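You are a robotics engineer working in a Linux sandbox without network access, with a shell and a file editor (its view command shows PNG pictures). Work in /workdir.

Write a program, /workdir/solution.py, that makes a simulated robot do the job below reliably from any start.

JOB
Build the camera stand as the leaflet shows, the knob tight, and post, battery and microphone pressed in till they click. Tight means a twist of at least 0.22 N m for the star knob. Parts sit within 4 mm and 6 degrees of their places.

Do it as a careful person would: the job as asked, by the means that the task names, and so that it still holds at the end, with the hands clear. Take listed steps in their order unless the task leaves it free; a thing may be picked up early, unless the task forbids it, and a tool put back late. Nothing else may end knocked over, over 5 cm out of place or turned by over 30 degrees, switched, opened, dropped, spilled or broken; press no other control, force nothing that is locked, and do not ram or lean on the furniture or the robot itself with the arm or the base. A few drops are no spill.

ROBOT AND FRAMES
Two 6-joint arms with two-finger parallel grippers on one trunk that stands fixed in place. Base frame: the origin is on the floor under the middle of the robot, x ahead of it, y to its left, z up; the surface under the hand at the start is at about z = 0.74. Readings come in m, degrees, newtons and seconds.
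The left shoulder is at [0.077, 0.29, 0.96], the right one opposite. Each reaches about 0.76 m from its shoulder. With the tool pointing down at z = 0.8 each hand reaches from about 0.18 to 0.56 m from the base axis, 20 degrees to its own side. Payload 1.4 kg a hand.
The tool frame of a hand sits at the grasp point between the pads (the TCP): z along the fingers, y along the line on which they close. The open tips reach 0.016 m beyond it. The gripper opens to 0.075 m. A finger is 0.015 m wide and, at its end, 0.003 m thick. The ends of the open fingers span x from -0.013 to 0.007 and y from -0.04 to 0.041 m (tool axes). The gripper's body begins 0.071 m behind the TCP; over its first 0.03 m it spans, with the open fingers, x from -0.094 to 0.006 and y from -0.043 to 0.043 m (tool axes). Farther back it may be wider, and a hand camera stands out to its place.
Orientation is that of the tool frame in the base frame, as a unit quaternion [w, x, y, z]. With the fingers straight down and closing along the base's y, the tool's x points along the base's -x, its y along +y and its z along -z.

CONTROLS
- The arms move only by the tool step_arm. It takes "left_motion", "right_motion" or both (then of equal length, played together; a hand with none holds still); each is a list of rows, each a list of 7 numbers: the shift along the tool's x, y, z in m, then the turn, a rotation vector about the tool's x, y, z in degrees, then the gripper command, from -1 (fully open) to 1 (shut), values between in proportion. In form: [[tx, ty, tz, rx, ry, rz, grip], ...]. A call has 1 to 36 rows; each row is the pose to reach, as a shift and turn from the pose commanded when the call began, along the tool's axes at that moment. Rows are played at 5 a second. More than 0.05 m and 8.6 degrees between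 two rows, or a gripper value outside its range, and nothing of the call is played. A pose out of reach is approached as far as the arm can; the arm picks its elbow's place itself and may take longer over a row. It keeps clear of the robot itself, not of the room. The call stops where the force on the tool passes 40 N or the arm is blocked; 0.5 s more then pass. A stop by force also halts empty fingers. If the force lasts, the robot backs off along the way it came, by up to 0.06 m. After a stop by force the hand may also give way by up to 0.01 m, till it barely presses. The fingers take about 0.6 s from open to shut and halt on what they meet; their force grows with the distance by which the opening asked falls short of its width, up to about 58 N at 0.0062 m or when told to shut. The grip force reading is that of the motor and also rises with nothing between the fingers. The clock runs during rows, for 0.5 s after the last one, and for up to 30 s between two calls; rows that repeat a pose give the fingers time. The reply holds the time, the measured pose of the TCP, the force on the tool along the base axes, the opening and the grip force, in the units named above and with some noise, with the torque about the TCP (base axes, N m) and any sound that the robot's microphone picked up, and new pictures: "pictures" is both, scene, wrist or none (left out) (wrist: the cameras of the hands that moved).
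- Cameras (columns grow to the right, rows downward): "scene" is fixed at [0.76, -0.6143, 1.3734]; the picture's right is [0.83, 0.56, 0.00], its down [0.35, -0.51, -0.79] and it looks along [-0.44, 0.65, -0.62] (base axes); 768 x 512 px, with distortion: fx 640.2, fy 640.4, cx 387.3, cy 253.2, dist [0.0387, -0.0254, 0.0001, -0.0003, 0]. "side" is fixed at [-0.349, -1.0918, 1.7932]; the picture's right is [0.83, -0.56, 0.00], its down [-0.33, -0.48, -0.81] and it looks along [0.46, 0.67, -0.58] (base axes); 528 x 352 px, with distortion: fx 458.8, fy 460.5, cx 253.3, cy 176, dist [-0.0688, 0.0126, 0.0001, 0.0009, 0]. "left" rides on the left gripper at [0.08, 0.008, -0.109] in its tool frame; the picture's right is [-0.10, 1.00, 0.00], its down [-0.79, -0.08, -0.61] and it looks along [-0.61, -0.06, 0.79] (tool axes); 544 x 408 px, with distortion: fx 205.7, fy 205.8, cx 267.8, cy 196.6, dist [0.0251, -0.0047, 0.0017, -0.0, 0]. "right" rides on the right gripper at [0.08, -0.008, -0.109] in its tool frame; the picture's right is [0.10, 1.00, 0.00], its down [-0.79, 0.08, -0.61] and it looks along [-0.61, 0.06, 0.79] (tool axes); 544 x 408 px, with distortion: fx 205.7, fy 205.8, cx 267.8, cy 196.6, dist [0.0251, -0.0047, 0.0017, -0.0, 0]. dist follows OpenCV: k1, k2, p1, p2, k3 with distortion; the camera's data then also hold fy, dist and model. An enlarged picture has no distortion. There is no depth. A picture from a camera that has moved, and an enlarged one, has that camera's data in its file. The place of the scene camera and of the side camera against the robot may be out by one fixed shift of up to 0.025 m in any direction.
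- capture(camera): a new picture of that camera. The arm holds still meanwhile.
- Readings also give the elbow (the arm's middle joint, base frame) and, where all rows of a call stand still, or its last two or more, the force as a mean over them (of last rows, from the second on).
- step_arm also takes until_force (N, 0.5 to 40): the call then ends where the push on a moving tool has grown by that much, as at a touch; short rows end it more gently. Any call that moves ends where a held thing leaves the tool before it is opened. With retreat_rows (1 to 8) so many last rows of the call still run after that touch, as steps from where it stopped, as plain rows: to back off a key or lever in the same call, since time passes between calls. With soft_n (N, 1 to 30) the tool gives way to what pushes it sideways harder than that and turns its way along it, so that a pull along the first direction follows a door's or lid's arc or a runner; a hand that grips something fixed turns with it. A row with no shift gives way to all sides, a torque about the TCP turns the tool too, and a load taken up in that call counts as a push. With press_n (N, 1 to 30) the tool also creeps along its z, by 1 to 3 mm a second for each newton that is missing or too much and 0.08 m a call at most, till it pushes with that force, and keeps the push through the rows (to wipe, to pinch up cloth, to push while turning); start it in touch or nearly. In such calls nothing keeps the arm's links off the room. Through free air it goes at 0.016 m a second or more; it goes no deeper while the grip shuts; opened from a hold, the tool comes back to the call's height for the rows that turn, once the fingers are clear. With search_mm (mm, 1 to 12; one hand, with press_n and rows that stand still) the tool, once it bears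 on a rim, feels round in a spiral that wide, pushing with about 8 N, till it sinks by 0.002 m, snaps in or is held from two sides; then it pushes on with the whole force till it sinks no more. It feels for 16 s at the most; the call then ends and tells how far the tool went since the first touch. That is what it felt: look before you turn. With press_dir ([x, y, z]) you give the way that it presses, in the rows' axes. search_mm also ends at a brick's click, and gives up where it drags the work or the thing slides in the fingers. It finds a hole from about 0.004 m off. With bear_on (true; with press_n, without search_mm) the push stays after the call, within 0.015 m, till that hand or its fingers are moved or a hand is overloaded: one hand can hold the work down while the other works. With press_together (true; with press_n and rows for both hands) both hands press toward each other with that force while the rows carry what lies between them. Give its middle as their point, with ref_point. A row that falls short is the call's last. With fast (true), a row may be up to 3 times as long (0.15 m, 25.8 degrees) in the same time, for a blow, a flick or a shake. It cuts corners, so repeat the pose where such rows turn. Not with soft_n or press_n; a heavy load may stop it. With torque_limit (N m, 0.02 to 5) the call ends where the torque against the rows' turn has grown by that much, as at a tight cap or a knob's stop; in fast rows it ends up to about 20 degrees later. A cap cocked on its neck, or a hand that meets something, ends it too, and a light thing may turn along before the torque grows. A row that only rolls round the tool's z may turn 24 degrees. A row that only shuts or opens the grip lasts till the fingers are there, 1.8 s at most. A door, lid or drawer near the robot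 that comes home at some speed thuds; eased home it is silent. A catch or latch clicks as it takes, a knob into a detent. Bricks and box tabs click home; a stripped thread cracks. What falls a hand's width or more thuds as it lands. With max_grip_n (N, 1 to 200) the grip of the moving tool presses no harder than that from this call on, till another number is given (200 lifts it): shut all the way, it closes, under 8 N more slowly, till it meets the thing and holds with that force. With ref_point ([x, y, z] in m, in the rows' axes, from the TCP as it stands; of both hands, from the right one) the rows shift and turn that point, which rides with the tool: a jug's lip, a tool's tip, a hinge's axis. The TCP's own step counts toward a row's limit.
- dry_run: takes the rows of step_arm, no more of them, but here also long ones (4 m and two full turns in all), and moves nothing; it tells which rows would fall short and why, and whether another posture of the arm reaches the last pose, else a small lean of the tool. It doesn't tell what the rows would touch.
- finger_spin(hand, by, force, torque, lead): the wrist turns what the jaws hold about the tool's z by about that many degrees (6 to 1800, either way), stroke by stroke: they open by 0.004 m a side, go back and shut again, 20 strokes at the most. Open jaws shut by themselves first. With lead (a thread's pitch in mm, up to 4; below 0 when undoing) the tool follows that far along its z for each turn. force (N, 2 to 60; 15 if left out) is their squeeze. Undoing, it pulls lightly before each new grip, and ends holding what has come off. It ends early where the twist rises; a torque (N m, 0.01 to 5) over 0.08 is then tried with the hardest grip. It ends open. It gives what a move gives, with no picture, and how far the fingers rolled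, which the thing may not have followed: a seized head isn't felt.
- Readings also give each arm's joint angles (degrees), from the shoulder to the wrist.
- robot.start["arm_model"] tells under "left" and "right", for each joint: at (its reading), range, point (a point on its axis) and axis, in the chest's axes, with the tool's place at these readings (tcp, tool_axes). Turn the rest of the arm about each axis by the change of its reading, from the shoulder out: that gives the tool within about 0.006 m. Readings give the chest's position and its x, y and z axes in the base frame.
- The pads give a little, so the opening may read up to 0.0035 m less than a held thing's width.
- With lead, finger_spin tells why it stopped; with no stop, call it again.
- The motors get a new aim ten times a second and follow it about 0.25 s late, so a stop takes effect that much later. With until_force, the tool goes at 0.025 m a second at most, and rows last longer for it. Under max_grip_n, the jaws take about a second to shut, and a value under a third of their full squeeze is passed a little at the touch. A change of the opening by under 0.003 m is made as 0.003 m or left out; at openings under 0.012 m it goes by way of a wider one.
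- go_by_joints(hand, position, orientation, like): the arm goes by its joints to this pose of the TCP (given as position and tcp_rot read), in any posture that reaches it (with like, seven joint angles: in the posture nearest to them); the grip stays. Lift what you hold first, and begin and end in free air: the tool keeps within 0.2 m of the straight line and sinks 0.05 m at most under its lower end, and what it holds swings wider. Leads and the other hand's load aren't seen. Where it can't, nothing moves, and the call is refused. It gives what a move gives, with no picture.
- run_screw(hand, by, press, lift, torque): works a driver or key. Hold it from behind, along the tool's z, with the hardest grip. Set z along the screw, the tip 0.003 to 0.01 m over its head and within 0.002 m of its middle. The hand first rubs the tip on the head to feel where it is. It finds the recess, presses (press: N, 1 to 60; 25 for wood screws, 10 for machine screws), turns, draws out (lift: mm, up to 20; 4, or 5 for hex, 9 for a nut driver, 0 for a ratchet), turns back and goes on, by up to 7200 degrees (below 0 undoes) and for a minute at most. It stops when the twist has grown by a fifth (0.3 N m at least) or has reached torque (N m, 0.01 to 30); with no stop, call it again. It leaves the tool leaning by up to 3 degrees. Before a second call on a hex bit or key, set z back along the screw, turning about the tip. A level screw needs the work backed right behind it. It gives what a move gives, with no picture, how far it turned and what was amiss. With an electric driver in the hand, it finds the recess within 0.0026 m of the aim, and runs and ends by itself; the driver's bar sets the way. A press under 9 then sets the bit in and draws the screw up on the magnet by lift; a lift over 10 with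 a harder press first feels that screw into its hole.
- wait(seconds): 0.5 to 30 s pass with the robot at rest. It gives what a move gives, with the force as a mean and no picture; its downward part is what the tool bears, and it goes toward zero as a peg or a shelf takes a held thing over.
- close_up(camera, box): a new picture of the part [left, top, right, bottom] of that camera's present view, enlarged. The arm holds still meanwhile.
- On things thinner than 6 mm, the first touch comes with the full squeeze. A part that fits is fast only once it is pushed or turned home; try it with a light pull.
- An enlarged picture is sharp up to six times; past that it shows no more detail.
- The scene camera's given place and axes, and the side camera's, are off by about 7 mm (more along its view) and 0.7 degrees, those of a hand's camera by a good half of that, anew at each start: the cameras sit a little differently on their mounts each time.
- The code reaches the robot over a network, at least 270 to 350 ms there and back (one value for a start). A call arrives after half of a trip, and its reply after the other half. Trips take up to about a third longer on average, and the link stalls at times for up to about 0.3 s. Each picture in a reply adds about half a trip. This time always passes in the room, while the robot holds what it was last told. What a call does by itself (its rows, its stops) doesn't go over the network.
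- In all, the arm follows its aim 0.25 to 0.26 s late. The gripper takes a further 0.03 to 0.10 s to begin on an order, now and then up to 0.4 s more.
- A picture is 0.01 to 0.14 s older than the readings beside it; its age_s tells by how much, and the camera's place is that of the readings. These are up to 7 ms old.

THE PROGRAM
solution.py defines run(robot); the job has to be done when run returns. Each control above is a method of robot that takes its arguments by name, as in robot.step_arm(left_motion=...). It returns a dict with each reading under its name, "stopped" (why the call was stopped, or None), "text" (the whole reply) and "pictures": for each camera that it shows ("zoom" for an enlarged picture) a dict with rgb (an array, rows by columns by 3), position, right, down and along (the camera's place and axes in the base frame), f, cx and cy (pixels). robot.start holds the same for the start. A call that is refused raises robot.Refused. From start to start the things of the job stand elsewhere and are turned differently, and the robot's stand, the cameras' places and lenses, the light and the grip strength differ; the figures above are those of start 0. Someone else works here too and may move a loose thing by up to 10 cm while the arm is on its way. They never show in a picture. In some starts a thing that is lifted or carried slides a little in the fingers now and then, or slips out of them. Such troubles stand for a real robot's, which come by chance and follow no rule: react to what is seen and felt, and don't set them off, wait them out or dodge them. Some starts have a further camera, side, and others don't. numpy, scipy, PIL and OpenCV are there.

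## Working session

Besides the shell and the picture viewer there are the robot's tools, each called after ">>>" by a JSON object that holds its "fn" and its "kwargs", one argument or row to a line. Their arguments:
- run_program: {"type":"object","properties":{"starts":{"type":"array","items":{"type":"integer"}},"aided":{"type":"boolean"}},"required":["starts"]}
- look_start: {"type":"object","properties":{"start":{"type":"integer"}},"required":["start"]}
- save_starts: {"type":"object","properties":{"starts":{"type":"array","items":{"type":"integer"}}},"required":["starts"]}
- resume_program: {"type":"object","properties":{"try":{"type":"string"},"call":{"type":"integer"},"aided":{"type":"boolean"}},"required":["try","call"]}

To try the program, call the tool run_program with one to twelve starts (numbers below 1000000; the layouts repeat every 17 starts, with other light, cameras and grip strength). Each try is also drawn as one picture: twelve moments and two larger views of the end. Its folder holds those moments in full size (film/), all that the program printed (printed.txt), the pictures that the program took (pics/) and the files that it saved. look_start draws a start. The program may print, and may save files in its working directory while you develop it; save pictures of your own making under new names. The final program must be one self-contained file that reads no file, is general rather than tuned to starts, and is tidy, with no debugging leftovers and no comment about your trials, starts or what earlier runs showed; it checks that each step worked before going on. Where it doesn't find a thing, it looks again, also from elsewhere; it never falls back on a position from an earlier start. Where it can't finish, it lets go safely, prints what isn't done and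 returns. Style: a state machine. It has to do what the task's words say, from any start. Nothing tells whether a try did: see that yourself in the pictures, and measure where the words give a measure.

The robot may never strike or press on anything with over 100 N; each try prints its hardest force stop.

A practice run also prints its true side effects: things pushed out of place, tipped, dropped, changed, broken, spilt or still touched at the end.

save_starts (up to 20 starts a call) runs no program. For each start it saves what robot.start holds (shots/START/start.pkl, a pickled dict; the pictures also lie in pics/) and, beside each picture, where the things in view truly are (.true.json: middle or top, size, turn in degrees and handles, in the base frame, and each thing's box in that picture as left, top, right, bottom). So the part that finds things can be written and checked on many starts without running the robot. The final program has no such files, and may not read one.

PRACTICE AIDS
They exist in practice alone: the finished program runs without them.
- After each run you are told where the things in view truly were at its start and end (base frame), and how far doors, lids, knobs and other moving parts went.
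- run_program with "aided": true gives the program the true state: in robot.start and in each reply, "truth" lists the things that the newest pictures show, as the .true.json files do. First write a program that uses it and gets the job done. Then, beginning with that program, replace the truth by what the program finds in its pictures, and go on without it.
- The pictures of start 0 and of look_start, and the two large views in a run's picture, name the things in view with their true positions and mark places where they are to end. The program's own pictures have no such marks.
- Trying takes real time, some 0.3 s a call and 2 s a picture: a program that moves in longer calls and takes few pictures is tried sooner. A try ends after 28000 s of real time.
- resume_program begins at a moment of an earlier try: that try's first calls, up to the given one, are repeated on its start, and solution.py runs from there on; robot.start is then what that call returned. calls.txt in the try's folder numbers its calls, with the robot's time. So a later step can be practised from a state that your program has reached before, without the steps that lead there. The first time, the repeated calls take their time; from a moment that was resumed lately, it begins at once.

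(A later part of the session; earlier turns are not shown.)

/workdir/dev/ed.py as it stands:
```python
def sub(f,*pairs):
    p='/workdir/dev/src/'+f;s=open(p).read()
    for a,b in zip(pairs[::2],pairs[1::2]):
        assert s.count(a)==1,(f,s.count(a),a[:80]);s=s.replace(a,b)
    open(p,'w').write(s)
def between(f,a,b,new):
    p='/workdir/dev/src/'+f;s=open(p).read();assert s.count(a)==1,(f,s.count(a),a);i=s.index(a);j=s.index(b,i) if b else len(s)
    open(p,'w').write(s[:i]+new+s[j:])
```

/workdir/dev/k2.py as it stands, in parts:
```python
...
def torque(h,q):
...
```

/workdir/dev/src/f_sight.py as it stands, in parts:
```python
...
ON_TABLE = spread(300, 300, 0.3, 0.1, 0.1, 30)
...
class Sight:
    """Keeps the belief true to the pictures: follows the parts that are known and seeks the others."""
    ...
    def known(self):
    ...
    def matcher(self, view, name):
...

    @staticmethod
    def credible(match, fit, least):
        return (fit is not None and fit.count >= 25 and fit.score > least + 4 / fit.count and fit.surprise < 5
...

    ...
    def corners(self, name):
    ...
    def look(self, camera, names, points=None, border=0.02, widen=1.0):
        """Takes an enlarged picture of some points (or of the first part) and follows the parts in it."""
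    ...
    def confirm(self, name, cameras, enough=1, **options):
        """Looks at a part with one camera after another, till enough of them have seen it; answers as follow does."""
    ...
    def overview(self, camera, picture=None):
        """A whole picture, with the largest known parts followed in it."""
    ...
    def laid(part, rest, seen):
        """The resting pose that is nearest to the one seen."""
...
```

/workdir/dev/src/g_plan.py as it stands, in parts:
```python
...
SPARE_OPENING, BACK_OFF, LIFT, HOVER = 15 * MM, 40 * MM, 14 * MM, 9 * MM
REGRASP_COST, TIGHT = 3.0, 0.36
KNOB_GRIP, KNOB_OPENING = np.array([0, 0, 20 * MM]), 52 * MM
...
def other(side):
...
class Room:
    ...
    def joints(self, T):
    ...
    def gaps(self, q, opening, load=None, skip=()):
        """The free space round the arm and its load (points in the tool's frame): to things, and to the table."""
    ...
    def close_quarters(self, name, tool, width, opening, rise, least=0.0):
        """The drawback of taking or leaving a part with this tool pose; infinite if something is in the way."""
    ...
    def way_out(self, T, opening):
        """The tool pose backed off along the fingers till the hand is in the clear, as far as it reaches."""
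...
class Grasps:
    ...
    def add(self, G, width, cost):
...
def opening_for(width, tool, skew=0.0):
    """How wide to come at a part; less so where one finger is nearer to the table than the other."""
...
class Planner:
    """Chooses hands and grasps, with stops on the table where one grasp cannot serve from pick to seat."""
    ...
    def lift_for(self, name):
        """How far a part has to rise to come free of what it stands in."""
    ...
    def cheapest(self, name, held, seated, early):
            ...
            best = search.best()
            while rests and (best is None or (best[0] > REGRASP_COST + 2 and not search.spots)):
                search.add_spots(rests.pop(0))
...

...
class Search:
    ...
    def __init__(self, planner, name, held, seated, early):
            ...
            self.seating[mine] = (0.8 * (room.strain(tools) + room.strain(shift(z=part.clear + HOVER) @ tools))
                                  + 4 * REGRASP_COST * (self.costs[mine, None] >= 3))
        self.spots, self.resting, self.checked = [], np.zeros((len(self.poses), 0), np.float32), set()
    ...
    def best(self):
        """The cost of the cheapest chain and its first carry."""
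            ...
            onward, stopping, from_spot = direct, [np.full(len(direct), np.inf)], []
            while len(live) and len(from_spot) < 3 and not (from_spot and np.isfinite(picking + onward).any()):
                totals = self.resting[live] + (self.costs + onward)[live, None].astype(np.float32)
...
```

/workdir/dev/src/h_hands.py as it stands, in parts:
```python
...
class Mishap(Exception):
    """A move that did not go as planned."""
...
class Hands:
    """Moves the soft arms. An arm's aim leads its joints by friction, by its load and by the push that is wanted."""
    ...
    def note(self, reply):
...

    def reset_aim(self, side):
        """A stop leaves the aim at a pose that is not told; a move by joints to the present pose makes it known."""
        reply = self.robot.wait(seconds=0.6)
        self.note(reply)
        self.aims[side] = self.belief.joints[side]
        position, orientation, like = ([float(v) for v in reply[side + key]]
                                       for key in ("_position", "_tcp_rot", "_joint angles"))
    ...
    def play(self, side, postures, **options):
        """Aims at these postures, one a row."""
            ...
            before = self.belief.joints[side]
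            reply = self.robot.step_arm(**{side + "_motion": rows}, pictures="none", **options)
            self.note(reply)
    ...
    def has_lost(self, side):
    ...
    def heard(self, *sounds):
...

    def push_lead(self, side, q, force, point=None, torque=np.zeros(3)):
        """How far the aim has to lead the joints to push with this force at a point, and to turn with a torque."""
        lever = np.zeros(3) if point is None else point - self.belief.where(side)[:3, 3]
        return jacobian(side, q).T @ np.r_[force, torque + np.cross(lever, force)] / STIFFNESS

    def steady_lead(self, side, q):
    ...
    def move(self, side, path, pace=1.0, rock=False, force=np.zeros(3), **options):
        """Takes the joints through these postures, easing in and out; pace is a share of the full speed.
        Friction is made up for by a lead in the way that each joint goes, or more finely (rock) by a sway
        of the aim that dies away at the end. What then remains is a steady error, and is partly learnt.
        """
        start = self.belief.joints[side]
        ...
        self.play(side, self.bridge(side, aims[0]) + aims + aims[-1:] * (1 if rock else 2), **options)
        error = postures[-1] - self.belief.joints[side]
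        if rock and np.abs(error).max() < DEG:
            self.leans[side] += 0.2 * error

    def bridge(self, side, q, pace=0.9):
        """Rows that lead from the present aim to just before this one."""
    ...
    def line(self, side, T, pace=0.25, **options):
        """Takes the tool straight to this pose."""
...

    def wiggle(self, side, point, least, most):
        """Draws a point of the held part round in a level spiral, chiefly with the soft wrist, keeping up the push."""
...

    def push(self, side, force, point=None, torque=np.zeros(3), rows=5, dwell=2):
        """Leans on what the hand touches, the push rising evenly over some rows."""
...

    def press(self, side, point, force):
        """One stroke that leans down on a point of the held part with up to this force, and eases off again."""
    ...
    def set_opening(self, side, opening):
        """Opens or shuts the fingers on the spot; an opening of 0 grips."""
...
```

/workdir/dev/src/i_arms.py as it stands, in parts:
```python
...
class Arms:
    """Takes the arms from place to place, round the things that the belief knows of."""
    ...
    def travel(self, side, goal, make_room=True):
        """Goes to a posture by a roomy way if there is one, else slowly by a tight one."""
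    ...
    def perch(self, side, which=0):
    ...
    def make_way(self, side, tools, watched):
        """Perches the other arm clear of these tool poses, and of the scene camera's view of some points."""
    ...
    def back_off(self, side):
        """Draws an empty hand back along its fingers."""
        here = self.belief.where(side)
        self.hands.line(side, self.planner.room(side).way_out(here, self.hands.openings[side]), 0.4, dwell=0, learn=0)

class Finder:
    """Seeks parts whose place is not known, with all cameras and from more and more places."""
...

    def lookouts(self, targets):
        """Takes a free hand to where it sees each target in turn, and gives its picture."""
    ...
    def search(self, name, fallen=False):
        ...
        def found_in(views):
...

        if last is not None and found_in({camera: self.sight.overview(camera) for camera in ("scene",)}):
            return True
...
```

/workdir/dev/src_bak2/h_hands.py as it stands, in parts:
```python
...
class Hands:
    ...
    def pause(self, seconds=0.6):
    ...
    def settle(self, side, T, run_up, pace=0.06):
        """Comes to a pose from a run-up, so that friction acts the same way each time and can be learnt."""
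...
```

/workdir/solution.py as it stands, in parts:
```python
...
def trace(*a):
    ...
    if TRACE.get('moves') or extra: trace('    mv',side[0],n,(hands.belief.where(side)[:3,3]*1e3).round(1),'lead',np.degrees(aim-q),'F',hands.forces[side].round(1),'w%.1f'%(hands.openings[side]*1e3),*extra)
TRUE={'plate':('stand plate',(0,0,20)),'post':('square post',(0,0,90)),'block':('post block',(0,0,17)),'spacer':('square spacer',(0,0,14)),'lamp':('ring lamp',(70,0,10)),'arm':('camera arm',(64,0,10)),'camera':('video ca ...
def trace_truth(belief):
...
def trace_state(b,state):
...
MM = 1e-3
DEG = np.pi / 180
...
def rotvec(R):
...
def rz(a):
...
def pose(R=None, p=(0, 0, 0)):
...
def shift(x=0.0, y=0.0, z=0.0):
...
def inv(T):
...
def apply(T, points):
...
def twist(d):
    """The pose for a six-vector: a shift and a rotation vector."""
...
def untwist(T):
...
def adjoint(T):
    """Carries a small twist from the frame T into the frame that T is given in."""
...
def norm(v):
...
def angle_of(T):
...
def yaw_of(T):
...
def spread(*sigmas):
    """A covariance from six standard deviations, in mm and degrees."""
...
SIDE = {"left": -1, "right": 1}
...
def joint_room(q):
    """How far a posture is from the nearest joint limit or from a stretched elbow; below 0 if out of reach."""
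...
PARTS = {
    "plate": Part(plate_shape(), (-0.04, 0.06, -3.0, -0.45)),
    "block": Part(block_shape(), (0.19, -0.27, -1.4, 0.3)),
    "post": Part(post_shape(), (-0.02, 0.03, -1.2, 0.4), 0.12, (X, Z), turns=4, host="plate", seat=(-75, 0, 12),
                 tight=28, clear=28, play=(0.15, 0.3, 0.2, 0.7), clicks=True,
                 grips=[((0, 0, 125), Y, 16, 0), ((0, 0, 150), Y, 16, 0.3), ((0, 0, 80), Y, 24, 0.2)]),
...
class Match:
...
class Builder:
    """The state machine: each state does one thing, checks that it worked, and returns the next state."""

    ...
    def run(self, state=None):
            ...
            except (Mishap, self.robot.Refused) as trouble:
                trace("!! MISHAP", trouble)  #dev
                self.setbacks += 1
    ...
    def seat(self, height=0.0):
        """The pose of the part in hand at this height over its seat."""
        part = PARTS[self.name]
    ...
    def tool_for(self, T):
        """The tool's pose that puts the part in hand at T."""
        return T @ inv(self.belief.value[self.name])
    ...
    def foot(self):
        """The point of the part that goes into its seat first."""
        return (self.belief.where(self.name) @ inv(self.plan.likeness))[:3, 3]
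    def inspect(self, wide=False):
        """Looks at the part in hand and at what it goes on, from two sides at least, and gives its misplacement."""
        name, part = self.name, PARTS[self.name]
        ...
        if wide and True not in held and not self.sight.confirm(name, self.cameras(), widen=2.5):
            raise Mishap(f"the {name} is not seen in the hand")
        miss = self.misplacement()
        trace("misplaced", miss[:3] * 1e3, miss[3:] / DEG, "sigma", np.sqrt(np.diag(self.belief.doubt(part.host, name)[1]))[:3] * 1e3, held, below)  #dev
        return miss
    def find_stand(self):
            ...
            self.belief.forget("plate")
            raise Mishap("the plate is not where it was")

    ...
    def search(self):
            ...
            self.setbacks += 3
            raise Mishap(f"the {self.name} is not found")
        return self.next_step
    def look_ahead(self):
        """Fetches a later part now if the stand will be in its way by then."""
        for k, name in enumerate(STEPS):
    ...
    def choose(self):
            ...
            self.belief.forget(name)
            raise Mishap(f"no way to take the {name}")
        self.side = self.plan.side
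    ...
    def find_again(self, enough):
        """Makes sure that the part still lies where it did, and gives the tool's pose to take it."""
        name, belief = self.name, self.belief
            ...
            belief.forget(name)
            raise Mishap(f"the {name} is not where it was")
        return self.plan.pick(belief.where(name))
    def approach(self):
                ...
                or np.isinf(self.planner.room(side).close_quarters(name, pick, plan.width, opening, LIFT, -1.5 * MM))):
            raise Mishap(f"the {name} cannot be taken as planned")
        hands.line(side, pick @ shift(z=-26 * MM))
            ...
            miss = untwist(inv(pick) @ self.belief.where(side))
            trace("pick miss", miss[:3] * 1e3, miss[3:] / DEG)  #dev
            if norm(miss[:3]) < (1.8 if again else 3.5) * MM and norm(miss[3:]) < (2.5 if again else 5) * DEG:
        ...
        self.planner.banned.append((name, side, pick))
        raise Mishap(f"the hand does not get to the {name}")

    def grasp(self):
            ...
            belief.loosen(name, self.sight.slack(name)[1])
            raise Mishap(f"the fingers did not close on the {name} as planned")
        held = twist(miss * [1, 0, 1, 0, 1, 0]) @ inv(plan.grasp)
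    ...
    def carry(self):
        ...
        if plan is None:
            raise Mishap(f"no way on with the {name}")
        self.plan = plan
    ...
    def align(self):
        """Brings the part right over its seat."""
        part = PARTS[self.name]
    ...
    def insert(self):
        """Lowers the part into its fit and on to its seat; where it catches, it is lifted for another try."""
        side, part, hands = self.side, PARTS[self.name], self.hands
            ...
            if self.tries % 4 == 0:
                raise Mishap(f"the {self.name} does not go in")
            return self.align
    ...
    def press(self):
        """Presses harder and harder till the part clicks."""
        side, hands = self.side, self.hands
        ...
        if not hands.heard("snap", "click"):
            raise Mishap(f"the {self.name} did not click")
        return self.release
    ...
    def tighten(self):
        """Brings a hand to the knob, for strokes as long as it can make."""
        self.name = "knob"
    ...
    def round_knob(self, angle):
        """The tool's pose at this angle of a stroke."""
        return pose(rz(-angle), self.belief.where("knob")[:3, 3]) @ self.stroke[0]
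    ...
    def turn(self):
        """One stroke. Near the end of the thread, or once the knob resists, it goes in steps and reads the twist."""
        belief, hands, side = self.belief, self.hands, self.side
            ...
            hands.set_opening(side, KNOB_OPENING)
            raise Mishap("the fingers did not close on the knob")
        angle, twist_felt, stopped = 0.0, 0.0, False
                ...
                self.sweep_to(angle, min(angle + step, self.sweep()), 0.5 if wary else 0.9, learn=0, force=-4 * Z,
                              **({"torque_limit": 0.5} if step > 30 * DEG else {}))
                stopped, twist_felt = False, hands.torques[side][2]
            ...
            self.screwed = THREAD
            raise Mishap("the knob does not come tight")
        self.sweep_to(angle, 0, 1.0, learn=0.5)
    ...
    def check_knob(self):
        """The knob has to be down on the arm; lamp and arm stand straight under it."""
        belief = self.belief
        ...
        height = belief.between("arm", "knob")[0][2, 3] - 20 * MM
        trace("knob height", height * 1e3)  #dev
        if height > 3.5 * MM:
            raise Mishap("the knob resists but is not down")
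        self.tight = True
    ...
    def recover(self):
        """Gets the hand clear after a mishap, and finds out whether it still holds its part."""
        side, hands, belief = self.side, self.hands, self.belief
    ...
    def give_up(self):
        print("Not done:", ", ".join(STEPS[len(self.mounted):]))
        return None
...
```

```bash
cd /workdir/dev; python3 - <<'E'
from ed import *
sub('g_plan.py','REGRASP_COST, TIGHT = 3.0, 0.36','REGRASP_COST, LAST_RESORT, TIGHT = 3.0, 20.0, 0.36',
'+ 4 * REGRASP_COST * (self.costs[mine, None] >= 3))','+ LAST_RESORT * (self.costs[mine, None] >= 3))',
'while rests and (best is None or (best[0] > REGRASP_COST + 2 and not search.spots)):','while rests and (best is None or best[0] > (LAST_RESORT if search.spots else REGRASP_COST + 2)):',
'not (from_spot and np.isfinite(picking + onward).any()):','not (from_spot and (picking + onward).min() < LAST_RESORT):')
sub('h_hands.py','''        reply = self.robot.wait(seconds=0.6)
        self.note(reply)
        self.aims[side] = self.belief.joints[side]
''','''        reply = self.pause()
        self.aims[side] = self.belief.joints[side]
''','''    def reset_aim(self, side):''','''    def pause(self):
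        reply = self.robot.wait(seconds=0.6)
        self.note(reply)
        return reply

    def reset_aim(self, side):''',
'''        of the aim that dies away at the end. What then remains is a steady error, and is partly learnt.
''','''        of the aim that dies away at the end.
''','''        error = postures[-1] - self.belief.joints[side]
        if rock and np.abs(error).max() < DEG:
            self.leans[side] += 0.2 * error
''','',
'''    def wiggle(self, side''','''    def settle(self, side, T, pace=0.15):
        """Comes finely to a pose in free air. What then remains is a steady error, and is partly learnt."""
        self.line(side, T, pace, rock=True)
        error = self.joints(side, T) - self.belief.joints[side]
        if np.abs(error).max() < DEG:
            self.leans[side] += 0.25 * error

    def wiggle(self, side''')
between('h_hands.py','    def push(self, side','    def press(self','''    def relax(self, side):
        """Takes all push off what the hand touches."""
        q = self.belief.joints[side]
        aim = q + self.steady_lead(side, q)
        self.play(side, self.bridge(side, aim, 0.3) + [aim] * 2)

''')
sub('h_hands.py','''    def push_lead(self, side, q, force, point=None, torque=np.zeros(3)):
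        """How far the aim has to lead the joints to push with this force at a point, and to turn with a torque."""
''','''    def push_lead(self, side, q, force, point=None):
        """How far the aim has to lead the joints to push with this force, at the tool or at another point."""
''','np.r_[force, torque + np.cross(lever, force)]','np.r_[force, np.cross(lever, force)]')
sub('i_arms.py',', 0.4, dwell=0, learn=0)',', 0.4)',
'''    def lookouts(self, targets):''','''    def review(self):
        """Marks the loose parts as lost that no longer lie where they did."""
        view = self.sight.overview("scene")
        for name in self.sight.known():
            if (self.belief.parent[name] is None and self.sight.misses(view, name)
                    and self.sight.confirm(name, self.sight.frames) is False):
                trace("gone", name)  #dev
                self.belief.forget(name)
                self.search(name)

    def lookouts(self, targets):''')
sub('i_arms.py','Marks the loose parts as lost that no longer lie where they did.','Seeks the loose parts that no longer lie where they did.',
'''found_in({camera: self.sight.overview(camera) for camera in ("scene",)})''','''found_in({"scene": self.sight.overview("scene")})''')
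sub('f_sight.py','''    @staticmethod
    def credible(''','''    def misses(self, view, name):
        """Whether a part should be in plain sight in a picture, and does not show there."""
        match = self.matcher(view, name)
        expected, covariance = self.belief.doubt(view.frame, name)
        match.samples(expected)
        return (match.in_sight > 0.6 * match.possible
                and not self.credible(match, match.locate(expected, 2 * covariance + spread(*SETTLED)), 0.35))

    @staticmethod
    def credible(''')
E
cat > src/j_job.py <<'E'


# ----------------------------------------------------------------- the job

MOST_SETBACKS = 12
KNOB_TORQUE, KNOB_PITCH, THREAD = 0.58, 1.25 * MM, 2200 * DEG


class Builder:
    """The state machine: each state does one thing, checks that it worked, and returns the next state."""

    def __init__(self, robot):
        self.robot, self.belief = robot, Belief()
        self.hands = Hands(robot, self.belief)
        self.sight = Sight(robot, self.belief, self.hands.openings)
        self.planner = Planner(self.belief)
        self.arms = Arms(self.hands, self.planner)
        self.finder = Finder(self.sight, self.arms)
        self.mounted, self.foreseen, self.tight = set(), set(), False
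        self.name, self.plan, self.side = None, None, "left"
        self.ahead, self.lay_down = (), False
        self.stroke, self.screwed = None, 0.0
        self.setbacks = self.tries = self.strokes = 0

    def run(self, state=None):
        state = state or self.survey
        while state:
            trace_state(self, state)  #dev
            try:
                state = state()
            except (Mishap, self.robot.Refused) as trouble:
                trace("!! MISHAP", trouble)  #dev
                self.setbacks += 1
                state = self.recover if self.setbacks < MOST_SETBACKS + 3 else self.give_up

    # ---- what the states share

    def cameras(self):
        return self.side, "scene", other(self.side), "side"

    def seat(self, height=0.0):
        """The pose of the part in hand at this height over its seat."""
        part = PARTS[self.name]
        return self.belief.where(part.host) @ part.seat @ shift(z=height) @ self.plan.likeness

    def tool_for(self, T):
        """The tool's pose that puts the part in hand at T."""
        return T @ inv(self.belief.value[self.name])

    def misplacement(self):
        """How far the part in hand is from its seat: a twist in the seat's axes."""
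        likeness = inv(self.plan.likeness)
        return untwist(inv(self.seat() @ likeness) @ self.belief.where(self.name) @ likeness)

    def foot(self):
        """The point of the part that goes into its seat first."""
        return (self.belief.where(self.name) @ inv(self.plan.likeness))[:3, 3]

    def over_seat(self):
        return (self.plan.spot is None and PARTS[self.name].host in self.belief
                and norm(self.misplacement()[:2]) < 15 * MM)

    def clicked(self):
        return PARTS[self.name].clicks and self.hands.heard("snap", "click")

    def inspect(self, wide=False):
        """Looks at the part in hand and at what it goes on, from two sides at least, and gives its misplacement."""
        name, part = self.name, PARTS[self.name]
        hosts = [part.host] + [STEPS[STEPS.index(name) - 1]] * (name in ("spacer", "arm", "knob"))
        mouth = (self.seat(part.tight) @ inv(self.plan.likeness))[:3, 3]
        points = self.sight.corners(name)
        points = np.vstack([mouth, points if wide else points[np.linalg.norm(points - mouth, axis=1) < 0.045]])
        held, below = [], []
        for camera in self.cameras():
            if camera in self.sight.frames and min(held.count(True), below.count(True)) < 2:
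                seen = self.sight.look(camera, [name] + hosts, points, 0.035 if wide else 0.02)
                held.append(seen[name])
                below.append(any(seen.get(host) for host in hosts) or seen[part.host])
        if True not in below and False in below:
            self.find_stand()
        if wide and True not in held and not self.sight.confirm(name, self.cameras(), widen=2.5):
            self.lay_down = True
            raise Mishap(f"the {name} is not seen in the hand")
        miss = self.misplacement()
        trace("misplaced", miss[:3] * 1e3, miss[3:] / DEG, "sigma", np.sqrt(np.diag(self.belief.doubt(part.host, name)[1]))[:3] * 1e3, held, below)  #dev
        return miss

    def find_stand(self):
        if not self.sight.confirm("plate", self.cameras(), 2, widen=3.0):
            self.belief.forget("plate")
            raise Mishap("the plate is not where it was")

    def let_go(self, parent):
        name, side, hands = self.name, self.side, self.hands
        hands.masses[side] = hands.widths[side] = 0.0
        hands.relax(side)
        self.belief.attach(name, parent)
        self.belief.loosen(name, spread(0.7, 0.7, 0.7, 1.5, 1.5, 1.5))
        hands.set_opening(side, opening_for(self.plan.width, self.belief.where(side)))
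        with suppress(Mishap):
            self.arms.back_off(side)

    # ---- choosing what to do

    def survey(self):
        self.finder.survey(self.robot.start["pictures"])
        for name in PARTS:
            if name not in self.belief:
                self.finder.search(name)
        trace_truth(self.belief)  #dev
        return self.next_step

    def next_step(self):
        to_do = [name for name in STEPS if name not in self.mounted]
        self.ahead, self.lay_down = (), False
        if self.setbacks >= MOST_SETBACKS:
            return self.give_up
        if "plate" not in self.belief:
            self.name = "plate"
            return self.search
        if "knob" in self.mounted and not self.tight:
            return self.tighten
        if not to_do:
            return self.finish
        self.name = to_do[0]
        self.finder.review()
        return self.look_ahead if self.name in self.belief else self.search

    def search(self):
        if self.finder.search(self.name):
            return self.next_step
        if self.name in STEPS and self.find_on_seat((0.0,)):
            return self.check_seat
        self.setbacks += 3
        raise Mishap(f"the {self.name} is not found")

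    def look_ahead(self):
        """Fetches a later part now if the stand will be in its way by then."""
        for k, name in enumerate(STEPS):
            if k > STEPS.index(self.name) and name not in self.foreseen and all(n in self.belief for n in STEPS[:k + 1]):
                self.foreseen.add(name)
                if self.planner.plan(name, seated=STEPS[:k]) is None:
                    self.name, self.ahead, self.lay_down = name, STEPS[:k], True
                    break
        return self.choose

    def choose(self):
        name = self.name
        self.plan = self.planner.plan(name, None, self.ahead, self.lay_down)
        if self.plan is None and self.ahead:
            return self.next_step
        if self.plan is None:
            self.belief.forget(name)
            self.setbacks += 1
            raise Mishap(f"no way to take the {name}")
        self.side = self.plan.side
        stations = self.planner.stations(name, self.plan, self.planner.room(self.side))
        self.arms.make_way(self.side, stations, [T[:3, 3] for T in stations[1::2]])
        return self.approach

    # ---- taking a part

    def find_again(self, enough):
        """Makes sure that the part still lies where it did, and gives the tool's pose to take it."""
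        name, belief = self.name, self.belief
        if not self.sight.confirm(name, self.cameras(), enough, border=0.03):
            root = belief.root(name)
            if root == "block" and not self.sight.confirm(root, self.cameras()):
                belief.forget(root)
            belief.forget(name)
            raise Mishap(f"the {name} is not where it was")
        return self.plan.pick(belief.where(name))

    def approach(self):
        name, plan, side, hands = self.name, self.plan, self.side, self.hands
        planned, opening = plan.pick(self.belief.where(name)), plan.opening(self.belief.where(name))
        room = self.planner.room(side)
        hands.set_opening(side, opening)
        self.arms.travel(side, room.joints(room.way_out(planned, opening)))
        self.sight.overview(side)
        pick = self.find_again(2)
        if (norm(pick[:3, 3] - planned[:3, 3]) > 0.025 or angle_of(inv(planned) @ pick) > 25 * DEG
                or np.isinf(self.planner.room(side).close_quarters(name, pick, plan.width, opening, LIFT, -1.5 * MM))):
            raise Mishap(f"the {name} cannot be taken as planned")
        hands.line(side, pick @ shift(z=-26 * MM))
        pick = self.find_again(1)
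        for allowed in (2.0, 2.6, 3.5):
            hands.settle(side, pick)
            pick = self.find_again(1)
            miss = untwist(inv(pick) @ self.belief.where(side))
            trace("pick miss", miss[:3] * 1e3, miss[3:] / DEG)  #dev
            if norm(miss[:3]) < allowed * MM and norm(miss[3:]) < 1.4 * allowed * DEG:
                return self.grasp
        self.planner.banned.append((name, side, pick))
        raise Mishap(f"the hand does not get to the {name}")

    def grasp(self):
        name, plan, side, belief, hands = self.name, self.plan, self.side, self.belief, self.hands
        pick, rise = plan.pick(belief.where(name)), self.planner.lift_for(name)
        miss = untwist(inv(belief.where(side)) @ pick)
        hands.set_opening(side, 0)
        trace("grasped", hands.openings[side], plan.width)  #dev
        if abs(hands.openings[side] - plan.width + MM) > 3.5 * MM:
            hands.set_opening(side, plan.opening(belief.where(name)))
            self.planner.banned.append((name, side, pick))
            belief.loosen(name, spread(3, 3, 1, 1, 1, 5))
            raise Mishap(f"the fingers did not close on the {name} as planned")
        held = twist(miss * [1, 0, 1, 0, 1, 0]) @ inv(plan.grasp)
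        A = adjoint(inv(held))
        belief.put(name, side, held, A @ spread(1.5, 0.4, 1.5, 1, 2.5, 1.5) @ A.T * (1 + 8 * abs(plan.skew)))
        hands.masses[side], hands.widths[side] = PARTS[name].mass, hands.openings[side]
        hands.sounds, self.tries = "", 0
        hands.line(side, shift(z=rise) @ belief.where(side), 0.2)
        return self.carry

    def carry(self):
        name, side = self.name, self.side
        if not self.sight.confirm(name, self.cameras(), 2):
            self.sight.confirm(name, self.cameras(), 2, widen=2.5)
        plan = self.planner.plan(name, self.plan, self.ahead, self.lay_down)
        if plan is None:
            self.lay_down = not self.lay_down
            raise Mishap(f"no way on with the {name}")
        self.plan = plan
        stations = self.planner.stations(name, plan, self.planner.room(side))
        self.arms.make_way(side, stations, [stations[-1][:3, 3]])
        self.arms.travel(side, self.hands.joints(side, stations[2]))
        self.sight.overview(side)
        return self.align if plan.spot is None else self.set_down

    def set_down(self):
        name, spot, belief = self.name, self.plan.spot, self.belief
        self.sight.confirm(name, self.cameras(), 2)
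        with suppress(Stop):
            self.hands.line(self.side, self.tool_for(shift(z=-1.5 * MM) @ spot), 0.08, rock=True)
        self.let_go(None)
        T = self.sight.laid(PARTS[name], spot, belief.where(name))
        belief.put(name, None, T, about(T, apply(T, PARTS[name].shape.centre), spread(3, 3, 0.5, 0.5, 0.5, 4)))
        if not self.sight.confirm(name, self.cameras(), 2):
            belief.forget(name)
            self.finder.search(name, True)
        self.setbacks += not self.ahead
        return self.next_step

    # ---- mounting it

    def align(self):
        """Brings the part right over its seat."""
        self.inspect(True)
        slid = untwist(self.belief.value[self.name] @ self.plan.grasp)
        if norm(slid[:3]) > 4 * MM or norm(slid[3:]) > 5 * DEG:
            return self.carry
        for _ in range(3):
            self.hands.settle(self.side, self.tool_for(self.seat(PARTS[self.name].clear + 4 * MM)))
            miss = self.inspect()
            if norm(miss[:2]) < 2.5 * MM and norm(miss[3:]) < 2 * DEG:
                break
        return self.insert

    def insert(self):
        """Lowers the part into its fit and on to its seat; where it catches, it is lifted for another try."""
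        side, part, hands = self.side, PARTS[self.name], self.hands
        aside = shift(*(MM * (self.tries > 1) * rz(2.4 * self.tries)[:, 0]))
        self.tries += 1
        hands.line(side, self.tool_for(aside @ self.seat(part.tight - 7 * MM)), 0.05, rock=True)
        trace("sunk", self.misplacement()[:3] * 1e3, hands.forces[side])  #dev
        for radii in ((1.5, 4), (4, 7.5)):
            if self.misplacement()[2] > part.tight - 3 * MM:
                hands.wiggle(side, self.foot(), *np.array(radii) * MM)
                trace("wiggled", self.misplacement()[:3] * 1e3, hands.forces[side])  #dev
        if self.misplacement()[2] > part.tight - 5 * MM and self.inspect()[2] > part.tight - 2.2 * MM:
            hands.line(side, shift(z=part.clear - part.tight + HOVER) @ self.belief.where(side), 0.15)
            if self.tries % 4 == 0:
                self.lay_down = self.tries % 8 == 0
                raise Mishap(f"the {self.name} does not go in")
            return self.align
        if part.tight > 14 * MM:
            hands.line(side, self.tool_for(self.seat(-2 * MM)), 0.1, rock=True)
            trace("home", self.misplacement()[:3] * 1e3, hands.forces[side])  #dev
            if self.misplacement()[2] > (6 if part.clicks else 3) * MM:
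                hands.wiggle(side, self.foot(), 1.5 * MM, 4 * MM)
        return self.press if part.clicks else self.release

    def press(self):
        """Presses harder and harder till the part clicks."""
        for force in (19, 23, 27, 31):
            if not self.clicked():
                with suppress(Stop):
                    self.hands.press(self.side, self.foot(), force)
                trace("push", force, self.misplacement()[:3] * 1e3, self.misplacement()[3:] / DEG, self.hands.sounds)  #dev
        if not self.clicked():
            raise Mishap(f"the {self.name} did not click")
        return self.release

    def release(self):
        self.belief.relabel(self.name, inv(self.plan.likeness))
        self.let_go(PARTS[self.name].host)
        for camera in (self.side, "scene"):
            self.sight.look(camera, [self.name, PARTS[self.name].host])
        return self.check_seat

    def check_seat(self):
        """A part that is not down in its seat, or has not clicked, stays on the list and is taken up again."""
        name, part, belief = self.name, PARTS[self.name], self.belief
        miss = untwist(inv(part.seat) @ belief.value[name])
        trace("seated", name, miss[:3] * 1e3, miss[3:] / DEG)  #dev
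        trace_truth(belief)  #dev
        down = (norm(miss[:2]) < 4 * MM and miss[2] < (10.5 if name == "knob" else 5) * MM
                and norm(miss[3:5 if name == "knob" else 6]) < 6 * DEG)
        if not (self.clicked() if part.clicks else down):
            self.setbacks += 1
            return self.next_step
        belief.observe(part.host, name, part.seat, part.play)
        self.mounted.add(name)
        self.hands.sounds, self.setbacks = "", 0
        return self.next_step

    # ---- tightening the knob

    def tighten(self):
        """Brings a hand to the knob, for strokes as long as it can make."""
        self.name = "knob"
        side, stroke = self.planner.stroke()
        if side is None:
            raise Mishap("no hand can turn the knob")
        self.side, self.stroke, self.strokes = side, stroke, 0
        trace("stroke", self.side, len(self.stroke), np.degrees(np.arccos(-self.stroke[0][2, 2])))  #dev
        self.arms.make_way(side, [self.round_knob(angle) for angle in np.linspace(0, self.sweep(), 5)],
                           [self.belief.where("knob")[:3, 3]])
        self.hands.set_opening(side, KNOB_OPENING)
        room = self.planner.room(side)
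        self.arms.travel(side, room.joints(room.way_out(self.round_knob(0), KNOB_OPENING)))
        self.sight.overview(side)
        self.find_knob()
        self.hands.line(side, self.round_knob(0))
        return self.turn

    def sweep(self):
        return (len(self.stroke) - 1) * 10 * DEG

    def round_knob(self, angle):
        """The tool's pose at this angle of a stroke."""
        return pose(rz(-angle), self.belief.where("knob")[:3, 3]) @ self.stroke[0]

    def sweep_to(self, start, end, pace, **options):
        angles = np.linspace(start, end, int(abs(end - start) / (10 * DEG)) + 2)[1:]
        self.hands.move(self.side, [self.hands.joints(self.side, self.round_knob(a)) for a in angles], pace, **options)

    def find_knob(self):
        if not self.sight.confirm("knob", self.cameras(), 2):
            self.find_stand()

    def grip_knob(self):
        hands, side = self.hands, self.side
        if self.strokes % 4 == 0:
            self.find_knob()
        miss = untwist(inv(self.round_knob(0)) @ self.belief.where(side))
        trace("knob", self.strokes, untwist(inv(PARTS["knob"].seat) @ self.belief.value["knob"])[:3] * 1e3, "plate", self.belief.where("plate")[:2, 3] * 1e3, round(yaw_of(self.belief.where("plate")) / DEG, 1), "off", miss[:3] * 1e3)  #dev
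        if norm(miss[:3]) > 2.5 * MM:
            hands.settle(side, self.round_knob(0))
        hands.set_opening(side, 0)
        if abs(hands.openings[side] - 38 * MM) > 3 * MM:
            hands.set_opening(side, KNOB_OPENING)
            if self.sight.confirm("knob", self.cameras(), widen=2.5) is False:
                self.find_stand()
                self.belief.forget("knob")
                self.mounted.remove("knob")
                self.screwed = 0.0
            raise Mishap("the fingers did not close on the knob")

    def turn(self):
        """One stroke. Near the end of the thread, or once the knob resists, it goes in steps and reads the twist."""
        belief, hands, side = self.belief, self.hands, self.side
        self.grip_knob()
        angle, twist_felt, stopped = 0.0, 0.0, False
        while angle < self.sweep() - 4 * DEG and twist_felt < KNOB_TORQUE:
            wary = stopped or twist_felt > 0.25
            step = 7 * DEG if wary else max(THREAD - self.screwed - angle, 18 * DEG)
            try:
                self.sweep_to(angle, min(angle + step, self.sweep()), 0.5 if wary else 0.9, force=-4 * Z,
                              **({"torque_limit": 0.5} if step > 30 * DEG else {}))
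                stopped, twist_felt = False, hands.torques[side][2]
            except Stop as stop:
                if "torque" not in str(stop):
                    hands.set_opening(side, KNOB_OPENING)
                    raise
                stopped = True
            angle += -rotvec(belief.where(side) @ inv(self.round_knob(angle)))[2]
            trace("turned", round(angle / DEG), round((self.screwed + angle) / DEG), hands.torques[side], hands.forces[side])  #dev
        if twist_felt > 0.25:
            hands.relax(side)
        hands.set_opening(side, KNOB_OPENING)
        self.screwed, self.strokes = self.screwed + angle, self.strokes + 1
        belief.value["knob"] = belief.value["knob"] @ pose(rz(-angle), -KNOB_PITCH * angle / (2 * np.pi) * Z)
        belief.loosen("knob", spread(0.05, 0.05, 0.3, 0.1, 0.1, 3))
        if twist_felt >= KNOB_TORQUE:
            return self.check_knob
        if self.screwed > 1.6 * THREAD:
            self.screwed = THREAD
            raise Mishap("the knob does not come tight")
        self.sweep_to(angle, 0, 1.0)
        return self.turn

    def check_knob(self):
        """The knob has to be down on the arm; lamp and arm stand straight under it."""
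        belief = self.belief
        self.arms.back_off(self.side)
        for name in ("lamp", "spacer", "arm"):
            belief.put(name, "post", PARTS[name].seat, spread(0.3, 0.3, 0.3, 0.5, 0.5, 1))
        for camera in (self.side, "scene"):
            self.sight.look(camera, ["arm", "knob", "lamp"], border=0.03)
        height = belief.between("arm", "knob")[0][2, 3] - 20 * MM
        trace("knob height", height * 1e3)  #dev
        if height > 3.5 * MM:
            raise Mishap("the knob resists but is not down")
        self.tight, self.setbacks = True, 0
        return self.next_step

    # ---- setbacks and the end

    def recover(self):
        """Gets the hand clear after a mishap, and finds out whether it still holds its part."""
        side, hands = self.side, self.hands
        hands.pause()
        name = self.arms.held(side)
        if name is None:
            if hands.grips[side] == 1:
                hands.set_opening(side, KNOB_OPENING)
            with suppress(Mishap):
                self.arms.back_off(side)
            return self.next_step
        if self.over_seat() and self.clicked():
            return self.release
        if hands.has_lost(side):
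            return self.retrieve
        rise = PARTS[name].clear + HOVER - self.misplacement()[2] if self.over_seat() else 0.0
        if rise > 0:
            hands.line(side, shift(z=rise) @ self.belief.where(side), 0.15)
        if "plate" not in self.belief and not self.finder.search("plate"):
            raise Mishap("the plate is not found")
        self.lay_down |= self.setbacks >= MOST_SETBACKS
        return self.carry

    def retrieve(self):
        """Seeks a part that has slipped out of the hand: on its seat, if it was over that, and round about."""
        name, side = self.name, self.side
        heights = (0.0, min(self.misplacement()[2], PARTS[name].tight)) if self.over_seat() else ()
        self.belief.forget(name)
        self.hands.set_opening(side, self.plan.width + 5 * MM)
        with suppress(Mishap):
            self.arms.back_off(side)
        if self.find_on_seat(heights):
            return self.check_seat
        self.finder.search(name, True)
        return self.next_step

    def find_on_seat(self, heights):
        name, part, belief = self.name, PARTS[self.name], self.belief
        last = belief.where(name) if name in belief.value else None
        for height in heights if part.host in belief else ():
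            belief.put(name, part.host, part.seat @ shift(z=height), spread(1.5, 1.5, 7, 3, 3, 6))
            if self.sight.confirm(name, self.cameras(), 2, border=0.03, widen=0):
                return True
            belief.put(name, None, belief.where(name) if last is None else last, ON_TABLE)
            belief.forget(name)
        return False

    def lower_and_let_go(self):
        room, T = self.planner.room(self.side), self.belief.where(self.side)
        load = apply(self.belief.value[self.name], PARTS[self.name].skin)
        while joint_room(room.joints(T)) > 2 * DEG and min(room.gaps(room.joints(T), self.plan.width, load)) > 0:
            T = shift(z=-2 * MM) @ T
        with suppress(Mishap):
            self.hands.line(self.side, T, 0.15)
        self.let_go(None)

    def give_up(self):
        with suppress(Mishap, self.robot.Refused):
            if self.arms.held(self.side):
                self.lower_and_let_go()
        self.park()
        left = [f"the {name} is not mounted" for name in STEPS if name not in self.mounted]
        print("Not done:", ", ".join(left + ["the knob is not tight"] * (not self.tight)))

    def park(self):
        for side in SIDE:
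            with suppress(Mishap, self.robot.Refused):
                self.arms.perch(side)

    def finish(self):
        """Takes the hands clear, and looks once more at the parts that nothing holds down."""
        self.park()
        for name in ("camera", "battery", "microphone"):
            if self.sight.confirm(name, ("scene", "side", *SIDE)) is False and self.setbacks < 2:
                self.setbacks += 1
                self.find_stand()
                trace("not on its seat", name)  #dev
        trace("DONE")  #dev
        return None


def run(robot):
    Builder(robot).run()
E
python3 build.py dev True False && python3 -m pyflakes ../solution.py 2>&1 | head
```

```text
2832 lines
python3.13: No module named pyflakes
```

```bash
cd /workdir/dev; python3 - <<'E'
from ed import *
between('j_job.py','        for name in ("camera", "battery", "microphone"):','def run(robot)','''        for name in ("camera", "battery", "microphone"):
            if self.sight.confirm(name, ("scene", "side", *SIDE), widen=2.5) is False:
                trace("not on its seat", name)  #dev
                self.belief.forget(name)
                if self.finder.search(name, True):
                    self.mounted.remove(name)
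                    return self.next_step
                self.park()
                print(f"Not sure: the {name} was mounted, but is not seen in its place")
                break
        trace("DONE")  #dev
        return None


''')
E
python3 build.py dev True False; cp -r src src_bak3; (while true; do free -m | sed -n 2p; sleep 60; done > /tmp/mem.txt 2>&1 &)
```

```text
2837 lines
```

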